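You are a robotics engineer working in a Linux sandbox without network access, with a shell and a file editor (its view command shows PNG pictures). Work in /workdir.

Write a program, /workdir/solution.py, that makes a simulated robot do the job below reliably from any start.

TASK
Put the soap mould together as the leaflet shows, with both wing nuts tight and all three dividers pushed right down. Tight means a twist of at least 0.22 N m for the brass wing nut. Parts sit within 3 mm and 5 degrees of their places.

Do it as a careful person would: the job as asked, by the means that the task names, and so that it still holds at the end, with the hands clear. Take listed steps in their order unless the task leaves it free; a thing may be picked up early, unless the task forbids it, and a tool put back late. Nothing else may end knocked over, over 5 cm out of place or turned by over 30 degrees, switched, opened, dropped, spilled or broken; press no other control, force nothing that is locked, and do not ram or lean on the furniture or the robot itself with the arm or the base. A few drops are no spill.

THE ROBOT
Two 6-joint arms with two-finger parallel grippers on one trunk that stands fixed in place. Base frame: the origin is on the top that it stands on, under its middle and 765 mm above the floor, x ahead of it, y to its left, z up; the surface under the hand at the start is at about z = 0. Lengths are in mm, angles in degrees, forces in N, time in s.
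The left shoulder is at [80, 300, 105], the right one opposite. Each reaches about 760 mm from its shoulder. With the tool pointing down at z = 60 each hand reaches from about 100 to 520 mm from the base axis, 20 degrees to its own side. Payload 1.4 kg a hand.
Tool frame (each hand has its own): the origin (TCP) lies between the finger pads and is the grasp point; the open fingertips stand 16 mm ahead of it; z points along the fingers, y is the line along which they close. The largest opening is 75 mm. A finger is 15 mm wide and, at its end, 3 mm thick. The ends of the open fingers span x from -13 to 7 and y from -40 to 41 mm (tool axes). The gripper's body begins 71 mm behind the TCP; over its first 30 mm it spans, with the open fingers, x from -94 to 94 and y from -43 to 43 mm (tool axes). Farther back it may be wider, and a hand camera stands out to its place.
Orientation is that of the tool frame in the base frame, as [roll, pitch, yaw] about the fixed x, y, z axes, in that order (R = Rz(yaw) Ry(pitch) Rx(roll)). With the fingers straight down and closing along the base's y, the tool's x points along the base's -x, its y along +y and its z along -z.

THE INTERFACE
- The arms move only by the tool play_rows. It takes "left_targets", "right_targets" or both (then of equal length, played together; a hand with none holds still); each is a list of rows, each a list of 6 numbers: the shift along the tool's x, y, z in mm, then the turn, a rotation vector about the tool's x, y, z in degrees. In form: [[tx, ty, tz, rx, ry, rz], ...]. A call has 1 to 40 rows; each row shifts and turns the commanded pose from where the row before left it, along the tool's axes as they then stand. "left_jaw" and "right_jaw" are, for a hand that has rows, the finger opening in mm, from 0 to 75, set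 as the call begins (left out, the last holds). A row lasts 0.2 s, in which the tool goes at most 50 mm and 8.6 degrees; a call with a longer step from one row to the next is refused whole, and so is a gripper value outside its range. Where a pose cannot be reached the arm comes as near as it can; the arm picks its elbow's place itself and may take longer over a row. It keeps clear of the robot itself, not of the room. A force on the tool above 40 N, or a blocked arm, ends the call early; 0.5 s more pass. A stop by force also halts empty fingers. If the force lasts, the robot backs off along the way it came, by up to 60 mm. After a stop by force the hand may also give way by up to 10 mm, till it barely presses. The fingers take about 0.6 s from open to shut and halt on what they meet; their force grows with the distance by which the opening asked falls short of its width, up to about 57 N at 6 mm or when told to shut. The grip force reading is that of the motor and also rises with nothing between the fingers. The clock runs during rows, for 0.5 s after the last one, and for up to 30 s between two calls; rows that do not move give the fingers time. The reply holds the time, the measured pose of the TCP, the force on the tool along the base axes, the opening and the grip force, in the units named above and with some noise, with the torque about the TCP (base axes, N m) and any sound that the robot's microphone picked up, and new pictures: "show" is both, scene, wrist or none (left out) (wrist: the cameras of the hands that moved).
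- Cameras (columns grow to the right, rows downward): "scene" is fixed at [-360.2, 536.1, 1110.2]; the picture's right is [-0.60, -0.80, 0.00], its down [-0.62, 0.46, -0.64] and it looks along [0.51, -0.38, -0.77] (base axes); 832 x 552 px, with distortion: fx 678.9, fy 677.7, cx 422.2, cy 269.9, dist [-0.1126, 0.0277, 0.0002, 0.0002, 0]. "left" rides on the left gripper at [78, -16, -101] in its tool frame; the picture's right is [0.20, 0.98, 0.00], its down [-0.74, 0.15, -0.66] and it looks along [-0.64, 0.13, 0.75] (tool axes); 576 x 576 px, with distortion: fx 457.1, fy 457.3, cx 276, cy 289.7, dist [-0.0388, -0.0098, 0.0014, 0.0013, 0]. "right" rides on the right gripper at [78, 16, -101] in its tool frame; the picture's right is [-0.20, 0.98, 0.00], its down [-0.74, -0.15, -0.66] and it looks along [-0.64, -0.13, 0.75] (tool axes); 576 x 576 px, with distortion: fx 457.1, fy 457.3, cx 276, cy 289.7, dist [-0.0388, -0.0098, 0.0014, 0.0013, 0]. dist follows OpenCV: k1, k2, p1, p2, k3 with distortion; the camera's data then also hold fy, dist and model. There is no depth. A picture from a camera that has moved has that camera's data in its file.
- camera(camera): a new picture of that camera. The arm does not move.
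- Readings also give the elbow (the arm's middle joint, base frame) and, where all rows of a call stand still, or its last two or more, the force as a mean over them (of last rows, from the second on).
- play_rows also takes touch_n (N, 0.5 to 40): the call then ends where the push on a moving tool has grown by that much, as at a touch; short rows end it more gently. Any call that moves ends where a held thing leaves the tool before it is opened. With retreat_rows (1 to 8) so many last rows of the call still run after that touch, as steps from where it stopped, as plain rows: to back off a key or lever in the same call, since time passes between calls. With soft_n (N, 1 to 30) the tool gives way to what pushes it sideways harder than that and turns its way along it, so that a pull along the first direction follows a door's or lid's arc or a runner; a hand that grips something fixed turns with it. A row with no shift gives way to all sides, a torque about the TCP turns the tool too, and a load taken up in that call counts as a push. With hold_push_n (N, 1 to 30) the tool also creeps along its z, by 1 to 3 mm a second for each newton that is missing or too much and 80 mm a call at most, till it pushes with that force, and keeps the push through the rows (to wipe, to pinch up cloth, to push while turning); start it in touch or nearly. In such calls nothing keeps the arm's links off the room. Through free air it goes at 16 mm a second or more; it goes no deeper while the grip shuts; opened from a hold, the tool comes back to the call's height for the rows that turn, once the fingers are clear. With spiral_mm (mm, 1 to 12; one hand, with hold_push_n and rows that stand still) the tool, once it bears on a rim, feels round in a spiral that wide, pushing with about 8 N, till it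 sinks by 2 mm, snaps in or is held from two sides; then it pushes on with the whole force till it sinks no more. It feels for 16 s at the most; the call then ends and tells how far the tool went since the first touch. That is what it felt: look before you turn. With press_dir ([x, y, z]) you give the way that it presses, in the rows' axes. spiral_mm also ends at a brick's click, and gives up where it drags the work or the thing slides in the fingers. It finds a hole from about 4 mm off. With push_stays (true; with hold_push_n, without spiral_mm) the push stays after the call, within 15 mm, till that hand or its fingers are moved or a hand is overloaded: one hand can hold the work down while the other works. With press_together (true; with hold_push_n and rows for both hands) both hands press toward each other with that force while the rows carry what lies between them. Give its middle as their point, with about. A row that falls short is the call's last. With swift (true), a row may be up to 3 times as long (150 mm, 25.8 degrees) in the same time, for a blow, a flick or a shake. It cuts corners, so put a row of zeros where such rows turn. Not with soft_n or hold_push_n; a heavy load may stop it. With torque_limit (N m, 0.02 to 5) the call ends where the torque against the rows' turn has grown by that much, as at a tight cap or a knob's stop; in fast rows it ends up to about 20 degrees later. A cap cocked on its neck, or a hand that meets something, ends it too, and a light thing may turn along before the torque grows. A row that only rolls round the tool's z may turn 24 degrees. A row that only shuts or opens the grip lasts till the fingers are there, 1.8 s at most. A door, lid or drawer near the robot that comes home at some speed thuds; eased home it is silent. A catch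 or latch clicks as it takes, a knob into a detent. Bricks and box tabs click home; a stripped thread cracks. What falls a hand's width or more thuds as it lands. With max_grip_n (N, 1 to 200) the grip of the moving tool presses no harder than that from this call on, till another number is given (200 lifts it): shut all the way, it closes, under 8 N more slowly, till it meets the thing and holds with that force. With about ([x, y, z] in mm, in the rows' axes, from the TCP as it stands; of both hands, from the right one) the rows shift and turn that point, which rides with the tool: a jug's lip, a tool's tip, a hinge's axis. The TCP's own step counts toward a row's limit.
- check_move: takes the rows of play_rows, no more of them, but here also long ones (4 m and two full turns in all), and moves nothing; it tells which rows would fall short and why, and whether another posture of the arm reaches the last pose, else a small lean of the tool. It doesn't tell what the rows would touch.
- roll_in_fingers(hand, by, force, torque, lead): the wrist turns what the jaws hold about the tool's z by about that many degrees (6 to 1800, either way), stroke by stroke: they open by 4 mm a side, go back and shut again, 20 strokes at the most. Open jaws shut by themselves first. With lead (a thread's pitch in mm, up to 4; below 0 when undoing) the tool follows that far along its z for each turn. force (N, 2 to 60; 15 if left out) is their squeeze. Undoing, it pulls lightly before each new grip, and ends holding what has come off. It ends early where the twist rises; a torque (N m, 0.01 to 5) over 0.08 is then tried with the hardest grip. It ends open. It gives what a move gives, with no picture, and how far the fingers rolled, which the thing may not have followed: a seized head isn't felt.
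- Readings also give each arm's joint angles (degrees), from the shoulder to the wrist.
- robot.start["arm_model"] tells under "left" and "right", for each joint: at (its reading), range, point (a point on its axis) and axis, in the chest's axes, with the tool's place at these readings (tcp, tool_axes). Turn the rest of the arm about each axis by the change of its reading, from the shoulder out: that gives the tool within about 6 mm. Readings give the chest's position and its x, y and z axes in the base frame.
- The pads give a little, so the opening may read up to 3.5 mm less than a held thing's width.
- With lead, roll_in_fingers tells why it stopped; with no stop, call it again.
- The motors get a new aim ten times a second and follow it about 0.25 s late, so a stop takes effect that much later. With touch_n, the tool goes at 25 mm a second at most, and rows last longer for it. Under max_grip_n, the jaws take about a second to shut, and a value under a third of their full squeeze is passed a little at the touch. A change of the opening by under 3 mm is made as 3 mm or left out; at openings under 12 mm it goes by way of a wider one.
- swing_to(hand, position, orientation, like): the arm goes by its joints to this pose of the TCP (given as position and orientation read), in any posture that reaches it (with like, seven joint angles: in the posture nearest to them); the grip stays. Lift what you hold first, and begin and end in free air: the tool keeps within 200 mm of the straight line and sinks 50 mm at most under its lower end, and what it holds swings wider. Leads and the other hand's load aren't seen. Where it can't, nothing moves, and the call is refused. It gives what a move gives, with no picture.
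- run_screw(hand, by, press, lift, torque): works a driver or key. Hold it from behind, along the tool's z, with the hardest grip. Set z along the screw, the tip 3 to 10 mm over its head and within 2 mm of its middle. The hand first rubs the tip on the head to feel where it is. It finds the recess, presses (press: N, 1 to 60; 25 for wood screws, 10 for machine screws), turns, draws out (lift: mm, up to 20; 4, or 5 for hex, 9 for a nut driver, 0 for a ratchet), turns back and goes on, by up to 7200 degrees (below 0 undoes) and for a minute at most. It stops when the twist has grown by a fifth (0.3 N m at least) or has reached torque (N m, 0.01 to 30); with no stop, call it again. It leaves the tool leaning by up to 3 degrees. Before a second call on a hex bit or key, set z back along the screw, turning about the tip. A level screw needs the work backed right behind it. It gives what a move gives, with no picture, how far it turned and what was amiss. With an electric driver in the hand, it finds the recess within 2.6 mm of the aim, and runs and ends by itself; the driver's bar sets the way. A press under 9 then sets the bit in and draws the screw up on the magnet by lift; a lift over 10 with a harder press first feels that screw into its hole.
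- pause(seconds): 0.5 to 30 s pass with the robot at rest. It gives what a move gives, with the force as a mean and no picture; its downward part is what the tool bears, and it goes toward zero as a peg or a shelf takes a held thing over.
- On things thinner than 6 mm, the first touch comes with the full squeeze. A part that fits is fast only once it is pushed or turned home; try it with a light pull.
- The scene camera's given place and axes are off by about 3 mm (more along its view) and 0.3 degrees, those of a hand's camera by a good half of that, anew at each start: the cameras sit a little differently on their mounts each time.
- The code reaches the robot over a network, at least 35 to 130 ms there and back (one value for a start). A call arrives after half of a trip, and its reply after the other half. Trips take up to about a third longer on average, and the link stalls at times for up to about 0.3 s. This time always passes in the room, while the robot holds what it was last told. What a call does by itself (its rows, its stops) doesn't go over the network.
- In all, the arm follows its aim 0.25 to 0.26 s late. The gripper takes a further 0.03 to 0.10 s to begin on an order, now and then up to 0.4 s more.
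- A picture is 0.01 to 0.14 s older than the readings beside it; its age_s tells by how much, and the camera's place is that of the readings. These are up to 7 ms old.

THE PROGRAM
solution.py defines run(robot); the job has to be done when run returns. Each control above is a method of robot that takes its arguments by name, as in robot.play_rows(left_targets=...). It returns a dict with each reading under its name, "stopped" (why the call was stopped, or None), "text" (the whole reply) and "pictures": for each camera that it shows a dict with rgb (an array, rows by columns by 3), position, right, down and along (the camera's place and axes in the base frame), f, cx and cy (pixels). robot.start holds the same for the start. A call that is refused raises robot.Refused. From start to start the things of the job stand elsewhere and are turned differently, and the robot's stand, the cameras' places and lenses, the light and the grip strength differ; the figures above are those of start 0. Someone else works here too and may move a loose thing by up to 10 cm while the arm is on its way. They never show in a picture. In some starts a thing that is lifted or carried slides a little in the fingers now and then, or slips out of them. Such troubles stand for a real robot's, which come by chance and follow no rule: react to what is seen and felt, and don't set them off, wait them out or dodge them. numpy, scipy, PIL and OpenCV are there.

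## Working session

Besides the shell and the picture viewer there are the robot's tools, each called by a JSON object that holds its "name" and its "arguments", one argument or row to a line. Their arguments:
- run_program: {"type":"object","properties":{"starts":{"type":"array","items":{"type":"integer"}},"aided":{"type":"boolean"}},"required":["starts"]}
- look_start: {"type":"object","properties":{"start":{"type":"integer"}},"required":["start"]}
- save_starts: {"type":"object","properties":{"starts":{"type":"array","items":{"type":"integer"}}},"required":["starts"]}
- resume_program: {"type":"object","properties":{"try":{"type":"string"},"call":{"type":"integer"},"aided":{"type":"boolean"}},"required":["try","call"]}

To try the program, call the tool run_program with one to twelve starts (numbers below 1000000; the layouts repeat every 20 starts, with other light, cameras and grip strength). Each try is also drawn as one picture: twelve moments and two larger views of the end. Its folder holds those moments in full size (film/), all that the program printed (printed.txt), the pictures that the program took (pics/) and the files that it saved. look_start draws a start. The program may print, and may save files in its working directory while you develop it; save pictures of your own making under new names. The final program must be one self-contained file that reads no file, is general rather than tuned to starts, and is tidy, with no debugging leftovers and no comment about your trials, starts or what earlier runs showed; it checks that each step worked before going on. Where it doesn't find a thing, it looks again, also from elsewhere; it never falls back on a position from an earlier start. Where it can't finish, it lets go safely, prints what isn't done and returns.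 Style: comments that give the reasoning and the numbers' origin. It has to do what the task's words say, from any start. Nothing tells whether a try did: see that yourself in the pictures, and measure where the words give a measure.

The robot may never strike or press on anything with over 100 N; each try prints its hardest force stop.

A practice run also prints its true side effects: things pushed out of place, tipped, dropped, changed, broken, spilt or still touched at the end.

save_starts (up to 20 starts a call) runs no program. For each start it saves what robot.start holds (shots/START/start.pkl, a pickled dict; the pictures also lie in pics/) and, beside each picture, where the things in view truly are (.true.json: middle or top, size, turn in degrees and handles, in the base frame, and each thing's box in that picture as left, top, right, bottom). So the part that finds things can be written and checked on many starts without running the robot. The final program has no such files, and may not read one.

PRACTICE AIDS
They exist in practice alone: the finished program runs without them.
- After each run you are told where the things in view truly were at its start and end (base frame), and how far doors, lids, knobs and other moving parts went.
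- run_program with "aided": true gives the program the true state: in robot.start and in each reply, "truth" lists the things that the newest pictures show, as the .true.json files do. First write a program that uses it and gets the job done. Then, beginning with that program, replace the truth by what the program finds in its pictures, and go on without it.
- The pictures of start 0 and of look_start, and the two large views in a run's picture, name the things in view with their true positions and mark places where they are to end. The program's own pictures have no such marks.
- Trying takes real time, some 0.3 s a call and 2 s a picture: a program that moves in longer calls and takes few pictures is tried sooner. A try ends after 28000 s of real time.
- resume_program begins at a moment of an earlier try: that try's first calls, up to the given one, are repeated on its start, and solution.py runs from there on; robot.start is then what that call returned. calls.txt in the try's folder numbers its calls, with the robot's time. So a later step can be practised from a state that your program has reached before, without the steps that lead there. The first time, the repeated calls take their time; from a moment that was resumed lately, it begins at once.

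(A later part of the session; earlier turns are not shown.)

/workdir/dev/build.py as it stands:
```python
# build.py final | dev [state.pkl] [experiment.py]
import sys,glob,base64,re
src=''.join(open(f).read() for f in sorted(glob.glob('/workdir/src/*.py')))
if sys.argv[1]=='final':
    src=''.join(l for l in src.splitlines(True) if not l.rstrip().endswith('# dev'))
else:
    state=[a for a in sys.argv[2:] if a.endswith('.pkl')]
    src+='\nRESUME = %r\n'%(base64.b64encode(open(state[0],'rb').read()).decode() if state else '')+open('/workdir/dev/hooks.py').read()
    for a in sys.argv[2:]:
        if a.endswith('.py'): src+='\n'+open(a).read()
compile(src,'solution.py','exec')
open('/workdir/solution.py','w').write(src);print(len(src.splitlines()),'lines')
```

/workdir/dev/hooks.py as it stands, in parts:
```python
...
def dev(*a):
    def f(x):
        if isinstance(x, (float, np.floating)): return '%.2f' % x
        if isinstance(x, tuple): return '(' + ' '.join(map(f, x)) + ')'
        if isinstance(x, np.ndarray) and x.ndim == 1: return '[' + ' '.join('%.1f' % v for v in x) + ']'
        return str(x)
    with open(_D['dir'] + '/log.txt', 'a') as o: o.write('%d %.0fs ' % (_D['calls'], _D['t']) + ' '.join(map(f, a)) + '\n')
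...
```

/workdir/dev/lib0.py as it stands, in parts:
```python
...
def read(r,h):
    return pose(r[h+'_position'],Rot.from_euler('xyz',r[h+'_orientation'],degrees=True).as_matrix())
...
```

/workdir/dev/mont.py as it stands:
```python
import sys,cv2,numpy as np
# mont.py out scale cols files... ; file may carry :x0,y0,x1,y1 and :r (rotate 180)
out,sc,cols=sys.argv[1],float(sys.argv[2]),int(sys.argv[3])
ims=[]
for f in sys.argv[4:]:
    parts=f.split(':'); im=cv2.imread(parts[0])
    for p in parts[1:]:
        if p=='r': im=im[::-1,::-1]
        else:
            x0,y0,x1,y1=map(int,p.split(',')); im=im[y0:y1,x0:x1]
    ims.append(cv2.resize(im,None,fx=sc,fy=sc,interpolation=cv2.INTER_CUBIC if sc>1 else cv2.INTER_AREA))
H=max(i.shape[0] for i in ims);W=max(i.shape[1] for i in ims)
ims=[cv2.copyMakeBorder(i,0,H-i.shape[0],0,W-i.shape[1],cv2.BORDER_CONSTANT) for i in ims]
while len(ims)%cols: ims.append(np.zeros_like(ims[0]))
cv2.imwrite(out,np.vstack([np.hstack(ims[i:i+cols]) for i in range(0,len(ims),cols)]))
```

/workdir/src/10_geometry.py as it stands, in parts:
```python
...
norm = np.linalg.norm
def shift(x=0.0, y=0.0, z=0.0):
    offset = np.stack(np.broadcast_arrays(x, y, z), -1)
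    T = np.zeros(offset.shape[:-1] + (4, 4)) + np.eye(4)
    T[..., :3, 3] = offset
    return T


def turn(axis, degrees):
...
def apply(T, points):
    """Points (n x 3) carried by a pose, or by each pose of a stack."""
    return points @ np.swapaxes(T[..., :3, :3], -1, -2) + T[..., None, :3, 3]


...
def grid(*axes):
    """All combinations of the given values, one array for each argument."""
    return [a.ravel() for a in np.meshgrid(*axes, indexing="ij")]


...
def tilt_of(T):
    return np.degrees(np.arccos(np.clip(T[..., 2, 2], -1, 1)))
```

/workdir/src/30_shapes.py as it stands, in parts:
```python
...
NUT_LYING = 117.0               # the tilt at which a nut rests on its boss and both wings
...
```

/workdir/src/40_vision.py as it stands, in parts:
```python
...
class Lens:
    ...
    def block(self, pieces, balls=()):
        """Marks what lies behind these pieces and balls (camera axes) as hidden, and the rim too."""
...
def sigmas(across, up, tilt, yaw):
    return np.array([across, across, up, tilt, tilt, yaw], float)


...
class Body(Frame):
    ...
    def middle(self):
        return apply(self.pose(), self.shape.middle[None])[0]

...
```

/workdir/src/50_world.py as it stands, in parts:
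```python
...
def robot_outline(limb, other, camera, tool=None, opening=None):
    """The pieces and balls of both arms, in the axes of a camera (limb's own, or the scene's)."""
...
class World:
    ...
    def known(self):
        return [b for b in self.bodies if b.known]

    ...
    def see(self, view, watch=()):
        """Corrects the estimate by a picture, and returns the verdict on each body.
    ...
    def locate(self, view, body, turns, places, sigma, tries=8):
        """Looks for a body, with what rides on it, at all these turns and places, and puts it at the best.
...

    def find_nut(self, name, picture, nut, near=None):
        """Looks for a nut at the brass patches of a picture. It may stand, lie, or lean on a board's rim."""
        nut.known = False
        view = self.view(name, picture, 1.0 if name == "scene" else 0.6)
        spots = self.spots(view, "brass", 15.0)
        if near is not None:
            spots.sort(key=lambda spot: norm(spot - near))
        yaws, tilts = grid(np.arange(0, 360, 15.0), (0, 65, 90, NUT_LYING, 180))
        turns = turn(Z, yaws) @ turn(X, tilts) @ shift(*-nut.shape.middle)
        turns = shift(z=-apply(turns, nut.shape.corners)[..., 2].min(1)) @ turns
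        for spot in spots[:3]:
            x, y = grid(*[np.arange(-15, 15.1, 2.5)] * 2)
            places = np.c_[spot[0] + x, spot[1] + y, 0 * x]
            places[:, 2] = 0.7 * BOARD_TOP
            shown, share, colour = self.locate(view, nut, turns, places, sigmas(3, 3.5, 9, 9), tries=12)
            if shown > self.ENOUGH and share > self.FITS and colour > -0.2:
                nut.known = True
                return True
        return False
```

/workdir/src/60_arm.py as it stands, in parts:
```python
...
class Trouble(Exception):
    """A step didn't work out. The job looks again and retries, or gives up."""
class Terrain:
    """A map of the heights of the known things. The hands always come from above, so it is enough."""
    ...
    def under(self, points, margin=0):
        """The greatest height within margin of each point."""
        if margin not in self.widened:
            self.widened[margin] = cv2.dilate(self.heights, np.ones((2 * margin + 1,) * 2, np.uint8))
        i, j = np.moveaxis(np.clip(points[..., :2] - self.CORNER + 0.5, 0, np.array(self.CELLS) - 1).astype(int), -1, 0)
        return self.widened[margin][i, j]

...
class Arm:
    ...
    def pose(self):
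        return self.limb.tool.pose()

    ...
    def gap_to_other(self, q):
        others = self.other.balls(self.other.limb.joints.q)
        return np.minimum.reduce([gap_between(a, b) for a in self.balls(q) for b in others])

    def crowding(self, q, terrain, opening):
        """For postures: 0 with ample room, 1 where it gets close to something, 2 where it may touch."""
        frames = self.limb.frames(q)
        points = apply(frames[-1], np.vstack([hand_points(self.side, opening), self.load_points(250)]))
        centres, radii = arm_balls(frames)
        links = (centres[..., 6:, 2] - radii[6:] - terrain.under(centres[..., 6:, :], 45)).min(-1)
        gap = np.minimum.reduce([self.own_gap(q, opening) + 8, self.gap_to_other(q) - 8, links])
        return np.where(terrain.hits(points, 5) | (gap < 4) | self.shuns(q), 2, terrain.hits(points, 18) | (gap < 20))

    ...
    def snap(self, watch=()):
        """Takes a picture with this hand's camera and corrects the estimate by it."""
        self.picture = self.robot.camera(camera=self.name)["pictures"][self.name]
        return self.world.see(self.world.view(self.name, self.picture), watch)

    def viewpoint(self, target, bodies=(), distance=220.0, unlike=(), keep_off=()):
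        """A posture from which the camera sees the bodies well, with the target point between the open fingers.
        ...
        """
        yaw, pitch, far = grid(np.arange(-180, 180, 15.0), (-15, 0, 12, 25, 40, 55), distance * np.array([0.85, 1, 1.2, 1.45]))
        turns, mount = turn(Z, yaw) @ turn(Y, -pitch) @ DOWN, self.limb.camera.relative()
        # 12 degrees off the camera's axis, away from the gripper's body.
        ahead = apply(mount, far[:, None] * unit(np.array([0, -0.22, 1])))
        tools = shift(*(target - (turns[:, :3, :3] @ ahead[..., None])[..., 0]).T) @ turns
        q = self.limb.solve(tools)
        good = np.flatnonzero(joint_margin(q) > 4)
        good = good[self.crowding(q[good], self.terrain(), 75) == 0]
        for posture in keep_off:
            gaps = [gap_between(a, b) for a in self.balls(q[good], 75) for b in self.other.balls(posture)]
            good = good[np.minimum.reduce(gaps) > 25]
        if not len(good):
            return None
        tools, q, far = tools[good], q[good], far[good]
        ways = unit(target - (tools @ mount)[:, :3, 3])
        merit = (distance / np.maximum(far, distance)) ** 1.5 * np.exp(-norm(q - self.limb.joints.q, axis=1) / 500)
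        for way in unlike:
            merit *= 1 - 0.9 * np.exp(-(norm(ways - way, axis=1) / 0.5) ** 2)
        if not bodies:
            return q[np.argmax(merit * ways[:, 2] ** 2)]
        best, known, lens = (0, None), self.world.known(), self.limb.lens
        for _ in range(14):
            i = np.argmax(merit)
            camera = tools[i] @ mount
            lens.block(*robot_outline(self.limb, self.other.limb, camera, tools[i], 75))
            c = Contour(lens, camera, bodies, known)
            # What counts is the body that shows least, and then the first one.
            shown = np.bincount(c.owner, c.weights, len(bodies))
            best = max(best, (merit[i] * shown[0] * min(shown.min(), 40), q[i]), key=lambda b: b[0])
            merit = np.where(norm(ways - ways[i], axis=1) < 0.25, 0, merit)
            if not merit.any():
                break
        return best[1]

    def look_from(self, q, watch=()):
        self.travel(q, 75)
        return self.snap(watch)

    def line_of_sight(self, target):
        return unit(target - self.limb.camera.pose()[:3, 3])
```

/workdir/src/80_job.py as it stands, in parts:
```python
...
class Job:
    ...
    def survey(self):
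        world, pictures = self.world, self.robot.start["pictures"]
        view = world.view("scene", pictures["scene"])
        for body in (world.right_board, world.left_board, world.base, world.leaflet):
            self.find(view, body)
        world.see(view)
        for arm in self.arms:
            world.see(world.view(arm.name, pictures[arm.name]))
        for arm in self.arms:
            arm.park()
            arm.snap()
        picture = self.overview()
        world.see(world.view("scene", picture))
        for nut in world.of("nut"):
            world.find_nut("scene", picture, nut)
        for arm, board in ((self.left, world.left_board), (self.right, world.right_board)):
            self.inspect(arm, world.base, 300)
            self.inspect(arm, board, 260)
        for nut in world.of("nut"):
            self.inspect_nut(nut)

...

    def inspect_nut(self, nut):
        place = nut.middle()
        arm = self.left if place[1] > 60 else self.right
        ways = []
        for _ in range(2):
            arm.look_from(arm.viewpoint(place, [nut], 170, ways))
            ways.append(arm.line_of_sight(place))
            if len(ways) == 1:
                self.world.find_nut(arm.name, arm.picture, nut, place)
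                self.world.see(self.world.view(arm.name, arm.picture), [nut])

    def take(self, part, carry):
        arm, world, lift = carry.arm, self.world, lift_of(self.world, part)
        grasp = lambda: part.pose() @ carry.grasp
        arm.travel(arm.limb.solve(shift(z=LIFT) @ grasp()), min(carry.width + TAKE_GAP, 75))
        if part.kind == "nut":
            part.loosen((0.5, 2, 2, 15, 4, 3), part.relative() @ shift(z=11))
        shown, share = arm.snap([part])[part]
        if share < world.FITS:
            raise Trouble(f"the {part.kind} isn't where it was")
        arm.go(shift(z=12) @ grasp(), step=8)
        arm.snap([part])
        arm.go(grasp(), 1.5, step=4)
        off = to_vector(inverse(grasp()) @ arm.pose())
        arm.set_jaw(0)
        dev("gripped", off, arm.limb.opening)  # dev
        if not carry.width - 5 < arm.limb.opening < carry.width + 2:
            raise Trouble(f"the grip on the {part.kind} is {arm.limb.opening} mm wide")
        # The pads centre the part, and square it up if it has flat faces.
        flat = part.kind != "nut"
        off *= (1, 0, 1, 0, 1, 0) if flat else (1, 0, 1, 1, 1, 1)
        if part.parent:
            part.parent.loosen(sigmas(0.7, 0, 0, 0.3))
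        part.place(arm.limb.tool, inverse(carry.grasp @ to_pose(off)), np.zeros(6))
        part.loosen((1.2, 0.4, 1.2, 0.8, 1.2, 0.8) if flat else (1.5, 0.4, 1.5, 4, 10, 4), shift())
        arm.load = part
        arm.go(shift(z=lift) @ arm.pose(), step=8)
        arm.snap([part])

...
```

```bash
cd /workdir; cut -c1-170 runs/009_start0/log.txt
```

```text
253 0s carry nut right 20.62 False [0.0 12.1 18.6 82.3 82.3 -59.8] [230.0 -230.0 11.6 18.1 10.5 59.4]
257 432s     see right 1.4/0.58 ba:21/0.62 ri:57/0.57 *nu:55/0.66 nu:44/0.71
259 434s     see right 0.2/0.05 ba:9/0.47 ri:29/0.71 *nu:58/0.63 nu:58/0.64
261 437s gripped [1.0 -1.0 -0.3 0.0 0.3 0.4] 44.10
263 439s     see right 0.6/0.24 ba:23/0.57 ri:51/0.60 *nu:55/0.68 nu:53/0.73
263 439s held 18.22 False [0.3 12.3 18.2 79.2 83.5 -62.4] [110.0 150.0 4.3 21.2 25.2 97.6]
266 447s     see right 2.1/0.43 ba:33/0.50 le:100/0.64 si:12/0.64 en:12/0.66 lo:21/0.67 *nu:55/0.58
268 450s lower 2.82 [0.8 -2.0 0.6]
269 451s lower -0.13 [-0.7 1.0 0.8]
270 452s lower -0.68 [-1.6 3.9 5.6]
274 456s     see right 0.7/0.09 ba:45/0.56 le:116/0.66 si:11/0.79 si:23/0.64 en:22/0.66 lo:33/0.58 nu:39/0.18
274 456s     see right 0.4/0.05 ba:45/0.56 le:116/0.66 si:10/0.80 si:23/0.68 en:22/0.67 lo:33/0.58
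274 456s Traceback (most recent call last):
  File "solution.py", line 1909, in run
    else: job.run()
          ~~~~~~~^^
  File "solution.py", line 1829, in run
    self.assemble()
    ~~~~~~~~~~~~~^^
  File "solution.py", line 1822, in assemble
    self.fit(kind, seats)
    ~~~~~~~~^^^^^^^^^^^^^
  File "solution.py", line 1788, in fit
    self.set_down(arm, carry.place)
    ~~~~~~~~~~~~~^^^^^^^^^^^^^^^^^^
  File "solution.py", line 1774, in set_down
    self.inspect_nut(part)
    ~~~~~~~~~~~~~~~~^^^^^^
  File "solution.py", line 1646, in inspect_nut
    arm.look_from(arm.viewpoint(place, [nut], 170, ways))
    ~~~~~~~~~~~~~^^^^^^^^^^^^^^^^^^^^^^^^^^^^^^^^^^^^^^^^
  File "solution.py", line 1326, in look_from
    self.travel(q, 75)
    ~~~~~~~~~~~^^^^^^^
  File "solution.py", line 1257, in travel
    if joint_margin(q) < 0:
       ~~~~~~~~~~~~^^^
  File "solution.py", line 160, in joint_margin
    return np.nan_to_num(np.minimum(q - LOWER, UPPER - q).min(-1), nan=-180.0)
                                    ~~^~~~~~~
TypeError: unsupported operand type(s) for -: 'NoneType' and 'float'

274 456s END real 589s
```

```bash
cd /workdir && python3 dev/mont.py v/a.png 0.7 3 $(ls runs/009_start0/o*.jpg) runs/009_start0/film/$(ls runs/009_start0/film | tail -1); ls runs/009_start0/film
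```

```text
00_99s.png
01_110s.png
02_132s.png
03_147s.png
04_179s.png
05_202s.png
06_240s.png
07_269s.png
08_319s.png
09_360s.png
10_428s.png
11_456s.png
```

View /workdir/v/a.png

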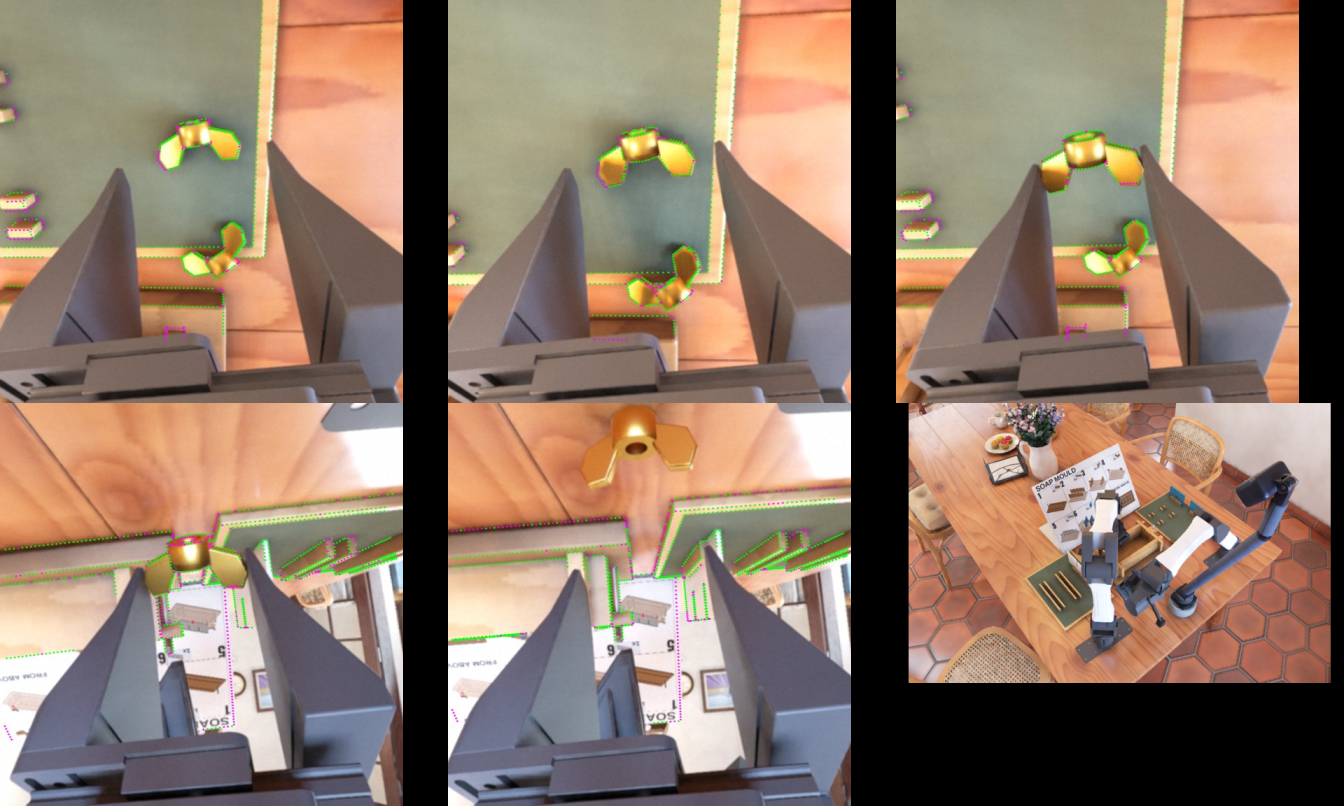

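```bash
cd /workdir && python3 - <<'EOF'
p='src/50_world.py';s=open(p).read()
a=s.index('    def find_nut(')
s=s[:a]+'''    def find_nut(self, name, picture, nut, near=None):
        """Looks for a nut near a place, and at the brass patches of a picture. It may stand, lie, or lean on a rim."""
        nut.known, before = False, nut.pose()
        view = self.view(name, picture, 1.0 if name == "scene" else 0.6)
        spots = self.spots(view, "brass", 15.0)
        if near is not None:
            spots = [near] + sorted((s for s in spots if norm((s - near)[:2]) > 8), key=lambda s: norm(s - near))
        yaws, tilts = grid(np.arange(0, 360, 15.0), (0, 65, 90, NUT_LYING, 180))
        turns = turn(Z, yaws) @ turn(X, tilts) @ shift(*-nut.shape.middle)
        turns = shift(z=-apply(turns, nut.shape.corners)[..., 2].min(1)) @ turns
        terrain = Terrain(self.known())
        for spot in spots[:3]:
            x, y = grid(*[np.arange(-15, 15.1, 2.5)] * 2)
            places = np.c_[spot[0] + x, spot[1] + y, 0 * x]
            places[:, 2] = np.median(terrain.under(places))
            shown, share, colour = self.locate(view, nut, turns, places, sigmas(3, 3, 9, 9), tries=12)
            dev("  nut?", spot, nut.middle(), tilt_of(nut.pose()), (shown, share, colour))  # dev
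            if shown > self.ENOUGH and share > self.FITS + 0.07 and colour > -0.2:
                nut.known = True
                return True
        nut.place(None, before, sigmas(5, 3, 9, 9))
        return False
'''
open(p,'w').write(s)
p='src/80_job.py';s=open(p).read()
a=s.index('    def inspect_nut(');b=s.index('    def take(self')
s=s[:a]+'''    def inspect_nut(self, nut):
        """Takes close looks at where a nut should be, until it is found."""
        place, ways = nut.middle(), []
        for arm in sorted(self.arms, key=lambda a: -a.side * place[1]) * 2:
            q = arm.viewpoint(place, [nut], 170, ways)
            if q is None:
                continue
            nut.known = False
            arm.look_from(q)
            ways.append(arm.line_of_sight(place))
            if self.world.find_nut(arm.name, arm.picture, nut, place):
                self.world.see(self.world.view(arm.name, arm.picture), [nut])
                return
        raise Trouble("a nut is lost")

'''+s[b:]
s=s.replace('''            arm.snap()
            self.world.find_nut(arm.name, arm.picture, part, place[:3, 3])
            self.world.see(self.world.view(arm.name, arm.picture), [part])
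''','')
open(p,'w').write(s)
p='src/60_arm.py';s=open(p).read()
s=s.replace('''        good = good[self.crowding(q[good], self.terrain(), 75) == 0]
''','''        good = good[self.crowding(q[good], self.terrain(), 75, alone=not keep_off and not self.other.load) == 0]
''').replace("def crowding(self, q, terrain, opening):","def crowding(self, q, terrain, opening, alone=False):")
s=s.replace("self.gap_to_other(q) - 8, links])","self.gap_to_other(q) - 8 + 1000 * alone, links])")
s=s.replace('''        """For postures: 0 with ample room, 1 where it gets close to something, 2 where it may touch."""''','''        """For postures: 0 with ample room, 1 where it gets close to something, 2 where it may touch.

        With `alone`, the other arm is left out, for it can be sent away.
        """''')
s=s.replace('''            lens.block(*robot_outline(self.limb, self.other.limb, camera, tools[i], 75))
''','''            lens.block(*robot_outline(self.limb, self.other.limb, camera, tools[i], 75))
''')
open(p,'w').write(s)
EOF
python3 dev/build.py dev runs/007_start0/state_253_end.pkl
```

```text
1920 lines
```

{"name": "resume_program", "arguments": {
  "try": "007_start0",
  "call": 253,
  "aided": true
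}}

```text
start 0: the program ran to its end; ended at 486 s after 38 calls; force stops 0; side effects: none; picture: runs/010_start0/film.png
truly, at the start (base frame, mm): soap mould base middle [294.0, 11.0, 46.0], turned -87.0 degrees; soap mould side middle [306.0, 361.0, 38.0], turned 3.0 degrees; soap mould end middle [375.0, -204.0, 36.0], turned -87.0 degrees; short soap divider middle [282.0, -349.0, 42.0], turned 3.0 degrees; soap mould side middle [310.0, 292.0, 38.0], turned 3.0 degrees; soap mould end middle [378.0, -274.0, 36.0], turned -87.0 degrees; short soap divider middle [407.0, -342.0, 42.0], turned 3.0 degrees; long soap divider middle [313.0, 222.0, 42.0], turned 3.0 degrees; brass wing nut middle [224.0, -171.0, 16.0], turned 41.0 degrees; brass wing nut middle [235.0, -241.0, 17.0], turned -167.0 degrees; right soap mould parts board middle [338.0, -268.0, 12.0], turned -87.0 degrees; left soap mould parts board middle [309.0, 292.0, 12.0], turned -87.0 degrees; soap mould leaflet middle [564.0, 24.0, 133.0], turned -86.0 degrees
truly, at the end (base frame, mm): soap mould base middle [294.0, 11.0, 46.0], turned -87.0 degrees; soap mould end middle [288.0, 123.0, 48.0], turned 93.0 degrees; short soap divider middle [282.0, -349.0, 42.0], turned 3.0 degrees; soap mould side middle [345.0, 14.0, 46.0], turned -87.0 degrees; soap mould end middle [299.0, -101.0, 48.0], turned -87.0 degrees; short soap divider middle [407.0, -342.0, 42.0], turned 3.0 degrees; long soap divider middle [313.0, 222.0, 42.0], turned 3.0 degrees; brass wing nut middle [224.0, -171.0, 16.0], turned 41.0 degrees; brass wing nut middle [90.0, 151.0, 12.0], turned 110.0 degrees; left soap mould parts board middle [309.0, 292.0, 12.0], turned -87.0 degrees; soap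 mould leaflet middle [564.0, 24.0, 133.0], turned -86.0 degrees
Traceback (most recent call last):
  File "solution.py", line 1915, in run
    else: job.run()
          ~~~~~~~^^
  File "solution.py", line 1835, in run
    self.assemble()
    ~~~~~~~~~~~~~^^
  File "solution.py", line 1828, in assemble
    self.fit(kind, seats)
    ~~~~~~~~^^^^^^^^^^^^^
  File "solution.py", line 1794, in fit
    self.set_down(arm, carry.place)
    ~~~~~~~~~~~~~^^^^^^^^^^^^^^^^^^
  File "solution.py", line 1780, in set_down
    self.inspect_nut(part)
    ~~~~~~~~~~~~~~~~^^^^^^
  File "solution.py", line 1659, in inspect_nut
    raise Trouble("a nut is lost")
<run_path>.Trouble: a nut is lost
```

```bash
cd /workdir; cut -c1-170 runs/010_start0/log.txt | sed -n '10,$p'
```

```text
270 451s lower -1.12 [-1.5 2.2 5.8]
280 467s     see left 0.7/0.28 ba:20/0.83 le:8/0.70
280 467s   nut? [116.0 150.8 13.2] [99.6 156.3 11.3] 171.56 (36.63 0.42 -0.46)
288 481s     see right 0.4/0.21 ba:14/0.64 le:102/0.68
288 481s   nut? [116.0 150.8 13.2] [101.6 166.1 10.0] 85.57 (32.26 0.29 -0.36)
288 481s   nut? [93.3 152.3 15.0] [93.9 151.3 11.5] 2.30 (35.29 0.65 -0.33)
291 485s     see right 1.1/0.14 le:10/0.76
291 485s   nut? [116.0 150.8 13.2] [97.5 148.0 14.4] 2.16 (35.10 0.59 -0.46)
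291 485s Traceback (most recent call last):
  File "solution.py", line 1915, in run
    else: job.run()
          ~~~~~~~^^
  File "solution.py", line 1835, in run
    self.assemble()
    ~~~~~~~~~~~~~^^
  File "solution.py", line 1828, in assemble
    self.fit(kind, seats)
    ~~~~~~~~^^^^^^^^^^^^^
  File "solution.py", line 1794, in fit
    self.set_down(arm, carry.place)
    ~~~~~~~~~~~~~^^^^^^^^^^^^^^^^^^
  File "solution.py", line 1780, in set_down
    self.inspect_nut(part)
    ~~~~~~~~~~~~~~~~^^^^^^
  File "solution.py", line 1659, in inspect_nut
    raise Trouble("a nut is lost")
<run_path>.Trouble: a nut is lost

291 485s END real 105s
```

```bash
cd /workdir && wc -l src/*.py && cat src/00_head.py src/10_geometry.py src/20_kinematics.py src/30_shapes.py
```

```text
    2 src/00_head.py
   97 src/10_geometry.py
   62 src/20_kinematics.py
  215 src/30_shapes.py
  408 src/40_vision.py
  243 src/50_world.py
  309 src/60_arm.py
  216 src/70_grasps.py
  287 src/80_job.py
 1839 total
"""Puts the soap mould together: sides, ends, wing nuts, long divider, short dividers."""

import itertools

import cv2
import numpy as np
from scipy.spatial import ConvexHull
from scipy.spatial.transform import Rotation


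# ----------------------------------------------------------------------------
# Poses. Lengths are in mm, angles in degrees; a pose is a 4 x 4 matrix, and
# the helpers take stacks of them too.
# ----------------------------------------------------------------------------

X, Y, Z = 0, 1, 2
RAD = np.pi / 180
norm = np.linalg.norm


def shift(x=0.0, y=0.0, z=0.0):
    offset = np.stack(np.broadcast_arrays(x, y, z), -1)
    T = np.zeros(offset.shape[:-1] + (4, 4)) + np.eye(4)
    T[..., :3, 3] = offset
    return T


def turn(axis, degrees):
    a = np.radians(degrees)
    i, j = (axis + 1) % 3, (axis + 2) % 3
    T = np.zeros(np.shape(a) + (4, 4)) + np.eye(4)
    T[..., i, i] = T[..., j, j] = np.cos(a)
    T[..., j, i] = np.sin(a)
    T[..., i, j] = -np.sin(a)
    return T


def inverse(T):
    out = np.array(T)
    out[..., :3, :3] = np.swapaxes(T[..., :3, :3], -1, -2)
    out[..., :3, 3:] = -out[..., :3, :3] @ T[..., :3, 3:]
    return out


def apply(T, points):
    """Points (n x 3) carried by a pose, or by each pose of a stack."""
    return points @ np.swapaxes(T[..., :3, :3], -1, -2) + T[..., None, :3, 3]


def to_pose(vector):
    """The pose for a shift and a rotation vector, as in a row of play_rows."""
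    v = np.asarray(vector, float)
    T = shift(v[..., 0], v[..., 1], v[..., 2])
    R = Rotation.from_rotvec(v[..., 3:].reshape(-1, 3) * RAD).as_matrix()
    T[..., :3, :3] = R.reshape(v.shape[:-1] + (3, 3))
    return T


def to_vector(T):
    r = Rotation.from_matrix(T[..., :3, :3].reshape(-1, 3, 3)).as_rotvec() / RAD
    return np.concatenate([T[..., :3, 3], r.reshape(T.shape[:-2] + (3,))], -1)


def between(A, B, fractions):
    """Poses on the straight way from A to B."""
    return A @ to_pose(np.multiply.outer(fractions, to_vector(inverse(A) @ B)))


def apart(A, B):
    """Distance and angle between two poses."""
    v = to_vector(inverse(A) @ B)
    return norm(v[..., :3], axis=-1), norm(v[..., 3:], axis=-1)


def adjoint(T):
    """Turns a small motion in the axes of T into the same motion in the outer axes."""
    R = T[:3, :3]
    A = np.zeros((6, 6))
    A[:3, :3] = A[3:, 3:] = R
    A[:3, 3:] = np.cross(T[:3, 3], R.T).T * RAD
    return A


def unit(v):
    return v / np.maximum(norm(v, axis=-1, keepdims=True), 1e-9)


def grid(*axes):
    """All combinations of the given values, one array for each argument."""
    return [a.ravel() for a in np.meshgrid(*axes, indexing="ij")]


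def yaw_of(T):
    return np.degrees(np.arctan2(T[..., 1, 0], T[..., 0, 0]))


def tilt_of(T):
    return np.degrees(np.arccos(np.clip(T[..., 2, 2], -1, 1)))


# ----------------------------------------------------------------------------
# Kinematics. Link lengths and ranges are those of robot.start["arm_model"],
# squared up so that joints 2 to 4 are parallel and axes 5 and 6 meet, which
# gives the joint angles in closed form. side is +1 (left) or -1 (right).
# ----------------------------------------------------------------------------

LOWER = np.array([-148.0, -88, 2, -88, 2, -118])
UPPER = np.array([173.0, 118, 175, 88, 178, 118])
SHOULDER = (20.0, 0.0, 105.0)
UPPER_ARM = 264.0
FOREARM = (-60.2, 0.0, 245.2)
WRIST = 74.5
HAND = shift(44.1, 0, 166)
DOWN = turn(Y, 180)             # fingers straight down, closing along y


def foot(side):
    return shift(60, 300 * side, 0)


def chain(side, q):
    """The frames behind each of the six joints, and last the tool's."""
    q = np.moveaxis(np.asarray(q, float), -1, 0)
    steps = [foot(side) @ turn(Z, -side * q[0]),
             shift(*SHOULDER) @ turn(Y, q[1]),
             shift(z=UPPER_ARM) @ turn(Y, q[2]),
             shift(*FOREARM) @ turn(Y, q[3]),
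             shift(z=WRIST) @ turn(X, -side * (q[4] - 90)),
             turn(Z, -side * q[5]),
             HAND]
    return list(itertools.accumulate(steps, np.matmul))


def joint_motions(side, frames):
    """6 x 6: how the hand moves, in the outer axes, for a degree of each joint."""
    axes = ((Z, -side), (Y, 1), (Y, 1), (Y, 1), (X, -side), (Z, -side))
    return np.array([sign * adjoint(F)[:, 3 + k] for F, (k, sign) in zip(frames, axes)]).T


def solve_joints(side, T):
    """Joint angles (elbow up) for tool poses; NaN where the arm is too short."""
    W = inverse(foot(side)) @ T @ inverse(HAND)
    heading = np.degrees(np.arctan2(W[..., 1, 3], W[..., 0, 3]))
    W = inverse(shift(*SHOULDER)) @ turn(Z, -heading) @ W
    pitch = np.degrees(np.arctan2(W[..., 0, 2], W[..., 2, 2])) % 360
    sway = np.degrees(np.arcsin(np.clip(-W[..., 1, 2], -1, 1)))
    roll = np.degrees(np.arctan2(W[..., 1, 0], W[..., 1, 1]))
    x = W[..., 0, 3] - WRIST * np.sin(pitch * RAD)
    z = W[..., 2, 3] - WRIST * np.cos(pitch * RAD)
    a, b = UPPER_ARM, norm(FOREARM)
    cosine = (x * x + z * z - a * a - b * b) / (2 * a * b)
    bend = np.arccos(np.where(np.abs(cosine) < 1, cosine, np.nan))
    q2 = np.degrees(np.arctan2(x, z) - np.arctan2(b * np.sin(bend), a + b * np.cos(bend)))
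    q3 = np.degrees(bend - np.arctan2(FOREARM[0], FOREARM[2]))
    return np.stack([-side * heading, q2, q3, pitch - q2 - q3, 90 - side * sway, -side * roll], -1)


def joint_margin(q):
    """Degrees left to the nearest end of a joint's range (negative: out of reach)."""
    return np.nan_to_num(np.minimum(q - LOWER, UPPER - q).min(-1), nan=-180.0)


# ----------------------------------------------------------------------------
# Shapes, as unions of convex pieces. The sizes are measured on the parts by
# fitting their edges in close pictures. Each part's frame has z = 0 at its
# foot, x along its length and y across it.
# ----------------------------------------------------------------------------

def box(xs, ys, zs):
    return np.array(list(itertools.product(xs, ys, zs)), float)


def both(half, middle=0.0):
    return middle - half, middle + half


def circle(x, y, z, radius, count=20):
    a = np.linspace(0, 2 * np.pi, count + 1)
    return np.c_[x + radius * np.cos(a), y + radius * np.sin(a), z + 0 * a]


def rod(x, y, radius, zs, count=20):
    return np.vstack([circle(x, y, z, radius, count)[:-1] for z in zs])


def comb(length, thickness, height, slots, width, span):
    """A plate with slots of that width, which reach over span in z."""
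    ys = both(thickness / 2)
    xs = [-length / 2] + [x for s in slots for x in both(width / 2, s)] + [length / 2]
    spine = (0, span[0]) if span[0] > 0 else (span[1], height)
    return [box(both(length / 2), ys, spine)] + [box(xs[i:i + 2], ys, span) for i in range(0, len(xs), 2)]


def hull_edges(hull):
    """(from, to, normal, normal) for the edges of a convex hull, without its faces' diagonals."""
    for i, neighbours in enumerate(hull.neighbors):
        for j in neighbours[neighbours > i]:
            m, n = hull.equations[[i, j], :3]
            if m @ n < 0.9999:
                a, b = np.intersect1d(hull.simplices[i], hull.simplices[j])
                yield hull.points[a], hull.points[b], m, n


COLOURS = ("wood", "felt", "blue", "white", "brass")


class Shape:
    """Convex pieces, with points along the edges that a picture can show.

    marks are lines that lie on a face, like the rim of a hole: (points, normal).
    """

    def __init__(self, pieces, marks=(), step=3.0, colour="wood"):
        self.pieces = pieces
        self.corners = np.vstack(pieces)
        self.middle = (self.corners.min(0) + self.corners.max(0)) / 2
        self.radius = norm(self.corners - self.middle, axis=1).max()
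        hulls = [ConvexHull(p) for p in pieces]
        faces = [np.unique(h.equations.round(5), axis=0) for h in hulls]
        self.planes = np.vstack(faces)
        self.first_plane = np.cumsum([0] + [len(f) for f in faces[:-1]])
        edges = [e for h in hulls for e in hull_edges(h)]
        edges += [(a, b, n, n) for line, n in marks for a, b in zip(line, line[1:])]
        a, b, m, n = np.array(edges, float).transpose(1, 0, 2)
        counts = np.ceil(norm(b - a, axis=1) / step).astype(int)
        edge = np.repeat(np.arange(len(a)), counts)
        along = np.concatenate([(np.arange(c) + 0.5) / c for c in counts])
        points = a[edge] + along[:, None] * (b - a)[edge]
        m, n = m[edge], n[edge]
        # An edge is real where an odd number of the four quarters round it is
        # solid; with an even number it is a seam in a face, or buried.
        solid = sum(self.depth(points + 0.03 * d) > 0 for d in (m - n, n - m, m + n))
        cosine = (m * n).sum(1)
        keep = (solid % 2 == 0) | (cosine > 0.9999)
        self.points, self.edge = points[keep], edge[keep]
        self.tangents = unit(b - a)[self.edge]
        self.normals = np.stack([m, n], 1)[keep]
        # Facets under 35 degrees apart stand for a round surface.
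        self.rounded = ((cosine > 0.82) & (cosine < 0.9999))[keep]
        self.spacing = (norm(b - a, axis=1) / counts)[self.edge]
        self.skin = self.scatter(hulls, 400 if self.radius > 150 else 160)
        self.colours = np.full(len(self.skin), COLOURS.index(colour))

    def scatter(self, hulls, count):
        """Points strewn evenly over the surface, at which a picture should have the shape's colour."""
        random = np.random.default_rng(0)
        triangles = np.concatenate([h.points[h.simplices] for h in hulls])
        normals = np.concatenate([h.equations[:, :3] for h in hulls])
        areas = norm(np.cross(triangles[:, 1] - triangles[:, 0], triangles[:, 2] - triangles[:, 0]), axis=1)
        i = random.choice(len(areas), 4 * count, p=areas / areas.sum())
        points = np.einsum("nj,njk->nk", random.dirichlet((1, 1, 1), len(i)), triangles[i])
        return points[self.depth(points + 0.1 * normals[i]) < 0][:count]

    def depth(self, points):
        """How far inside the shape the points lie (negative: outside)."""
        heights = points @ self.planes[:, :3].T + self.planes[:, 3]
        return -np.maximum.reduceat(heights, self.first_plane, -1).min(-1)

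    def hides(self, eye, points, slack=0.25):
        """Which points the shape hides from the eye; slack spares those on its surface."""
        slope = (points - eye) @ self.planes[:, :3].T
        slope[slope == 0] = 1e-9
        t = -(self.planes[:, :3] @ eye + self.planes[:, 3] + slack) / slope
        enter = np.maximum.reduceat(np.where(slope < 0, t, 0), self.first_plane, 1)
        leave = np.minimum.reduceat(np.where(slope > 0, t, 1), self.first_plane, 1)
        return (np.maximum(enter, 0) < np.minimum(leave, 1)).any(1)

    def facing(self, eye):
        """The edge points that can show from there; round surfaces show only their outline."""
        front = np.einsum("nfk,nk->nf", self.normals, eye - self.points) > 0
        return np.flatnonzero(np.where(self.rounded, front[:, 0] != front[:, 1], front.any(1)))


UP = (0.0, 0.0, 1.0)
BASE_TOP, GROOVE_FLOOR, GROOVE_Y = 20.0, 16.0, 51.2
STUD_X, STUD_TOP = 122.3, 92.0
NOTCH_X, SLOT_X = 99.2, 31.1
WALL_TOP = 76.0                 # of the sides and ends, once in the mould
BOARD_TOP = 8.0
WING_TIP = (22.7, 15.7)         # radius and height of a wing's outermost point
NUT_LYING = 117.0               # the tilt at which a nut rests on its boss and both wings


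def base_shape():
    """It is 280 x 170, but its rounded edges show 0.4 mm further in."""
    length, width = 139.6, 84.6
    groove, upper = both(6.35, GROOVE_Y), (GROOVE_FLOOR, BASE_TOP)
    pieces = [box(both(length), both(width), (0.5, GROOVE_FLOOR)), box(both(length), both(groove[0]), upper)]
    for s in (-1, 1):
        pieces += [box(both(length), (s * groove[1], s * width), upper), rod(s * STUD_X, 0, 3.9, (BASE_TOP, STUD_TOP - 1))]
        pieces += [box((t * 120.9, t * length), (s * groove[0], s * groove[1]), upper) for t in (-1, 1)]
    return Shape(pieces)


def end_shape():
    """The lug lies toward -y, the two ribs toward +y."""
    lug = box(both(14.75), (-37, -6), (44, 56))
    ribs = [box((s * 2.45, s * 7.45), (6, 10), (0, 54)) for s in (-1, 1)]
    plate = comb(150, 12, 56, both(GROOVE_Y), 12.8, (0, 29))
    return Shape(plate + [lug] + ribs, [(circle(0, NOTCH_X - STUD_X, 56, 4.7, 12), UP)])


def nut_shape():
    """z is the thread's axis and the wings lie along x."""
    wing = ((7.9, 4), (19.5, 8.5), WING_TIP, (20, 22.5), (12, 21.8), (7.9, 13))
    wings = [np.array([(s * r, y, z) for r, z in wing for y in both(2.25)]) for s in (-1, 1)]
    bore = [(circle(0, 0, 11, 4.3, 12), UP), (circle(0, 0, 0, 4.3, 12), (0, 0, -1))]
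    return Shape([rod(0, 0, 8.8, (0, 11))] + wings, bore, step=1.5, colour="brass")


def board_shape(racks):
    """A felt board with racks, each two rails: (x, y, length, gap)."""
    rails = [box(both(length / 2, x), (y + s * gap / 2, y + s * (gap / 2 + 6.2)), (BOARD_TOP, 23))
             for x, y, length, gap in racks for s in (-1, 1)]
    felt = np.array([(132.2 * x, 102.2 * y, BOARD_TOP) for x, y in ((1, 1), (-1, 1), (-1, -1), (1, -1), (1, 1))])
    shape = Shape([box(both(140), both(110), (0, BOARD_TOP))] + rails, [(felt, UP)])
    shape.colours[(np.abs(shape.skin) < felt[0] + 0.01).all(1)] = COLOURS.index("felt")
    return shape


def leaflet_shape():
    """A panel that leans back; it is cut into strips so that a map of heights shows the slope."""
    zs = np.linspace(0, 265, 12)
    return Shape([np.array([(x, y, z) for z in pair for x in both(210) for y in both(2, 94 - 0.575 * z)])
                  for pair in zip(zs, zs[1:])], step=8.0, colour="white")


# Where the parts stand on their boards.
LEFT_RACKS = {"side": [(0, 0), (0, 70)], "long": [(0, -70)]}
RIGHT_RACKS = {"end": [(40, 75), (40, 5)], "short": [(-60, -78), (65, -78)]}

SHAPES = {
    "base": base_shape(),
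    "side": Shape(comb(240, 12, 60, both(NOTCH_X), 13, (32, 60))),
    "end": end_shape(),
    "long": Shape(comb(185, 4, 68, both(SLOT_X), 4.7, (34, 68)), colour="white"),
    "short": Shape(comb(88.5, 4, 68, [0], 4.8, (0, 34)), colour="blue"),
    "nut": nut_shape(),
    "left board": board_shape([(x, y, 140, 12.3) for x, y in LEFT_RACKS["side"]]
                              + [(x, y, 120, 4.3) for x, y in LEFT_RACKS["long"]]),
    "right board": board_shape([(x + d, y, 15.6, 12.7) for x, y in RIGHT_RACKS["end"] for d in both(28.2)]
                               + [(x, y, 70, 4.5) for x, y in RIGHT_RACKS["short"]]),
    "leaflet": leaflet_shape(),
}

# The robot's own outline. A finger (that on +y, its pad at y = 0) has at each
# z its back x, the y of its inner face and the y of its outer face.
FINGER_FRONT = 4.4
FINGER_TIP = 17.0
FINGER_PROFILE = ((FINGER_TIP, -6, 0.3, 1.8), (15, -9, 0.3, 3.5), (1, -21.4, 0.4, 6.2), (-9, -30.6, 1.1, 8),
                  (-19, -39.7, 1.7, 12), (-34, -53.6, 2.7, 18.4), (-50, -70, 3, 24), (-71, -94, 3, 29))
FINGER = [np.array([(x, y, z) for z, back, *ys in pair for x in (back, FINGER_FRONT) for y in ys])
          for pair in zip(FINGER_PROFILE, FINGER_PROFILE[1:])]
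PALM = [box((-94, 8), both(45), (-92, -66)), rod(-44, 0, 31, (-200, -92), 8)]
MAST = [rod(0, 0, 45, (0, 100), 12), np.vstack([circle(0, 0, 75, 26), circle(-162, 0, 545, 26)]),
        box((-190, -65), both(55), (540, 715))]


def hand_pieces(opening):
    return [(p + (0, opening / 2, 0)) * (1, s, 1) for p in FINGER for s in (-1, 1)] + PALM


def camera_pieces(side):
    """The camera's case behind its lens, and the bracket that carries it."""
    return [box((65, 105), both(22, -16 * side), (-132, -88)), box((-15, 70), both(18), (-135, -112))]


def arm_balls(frames):
    """Centres and radii of balls that cover the arm from its foot to the wrist."""
    joints = [F[..., :3, 3] for F in frames]
    elbow = apply(frames[2], np.array([[FOREARM[0], 0, 40]]))[..., 0, :]
    links = ((joints[0], joints[1], 3, 48), (joints[1], joints[2], 8, 42),
             (elbow, joints[3], 7, 38), (joints[3], joints[4], 2, 45))
    centres = [a + (b - a) * t for a, b, count, _ in links for t in np.linspace(0, 1, count)]
    return np.stack(centres, -2), np.array([r for _, _, count, r in links for _ in range(count)], float)
```

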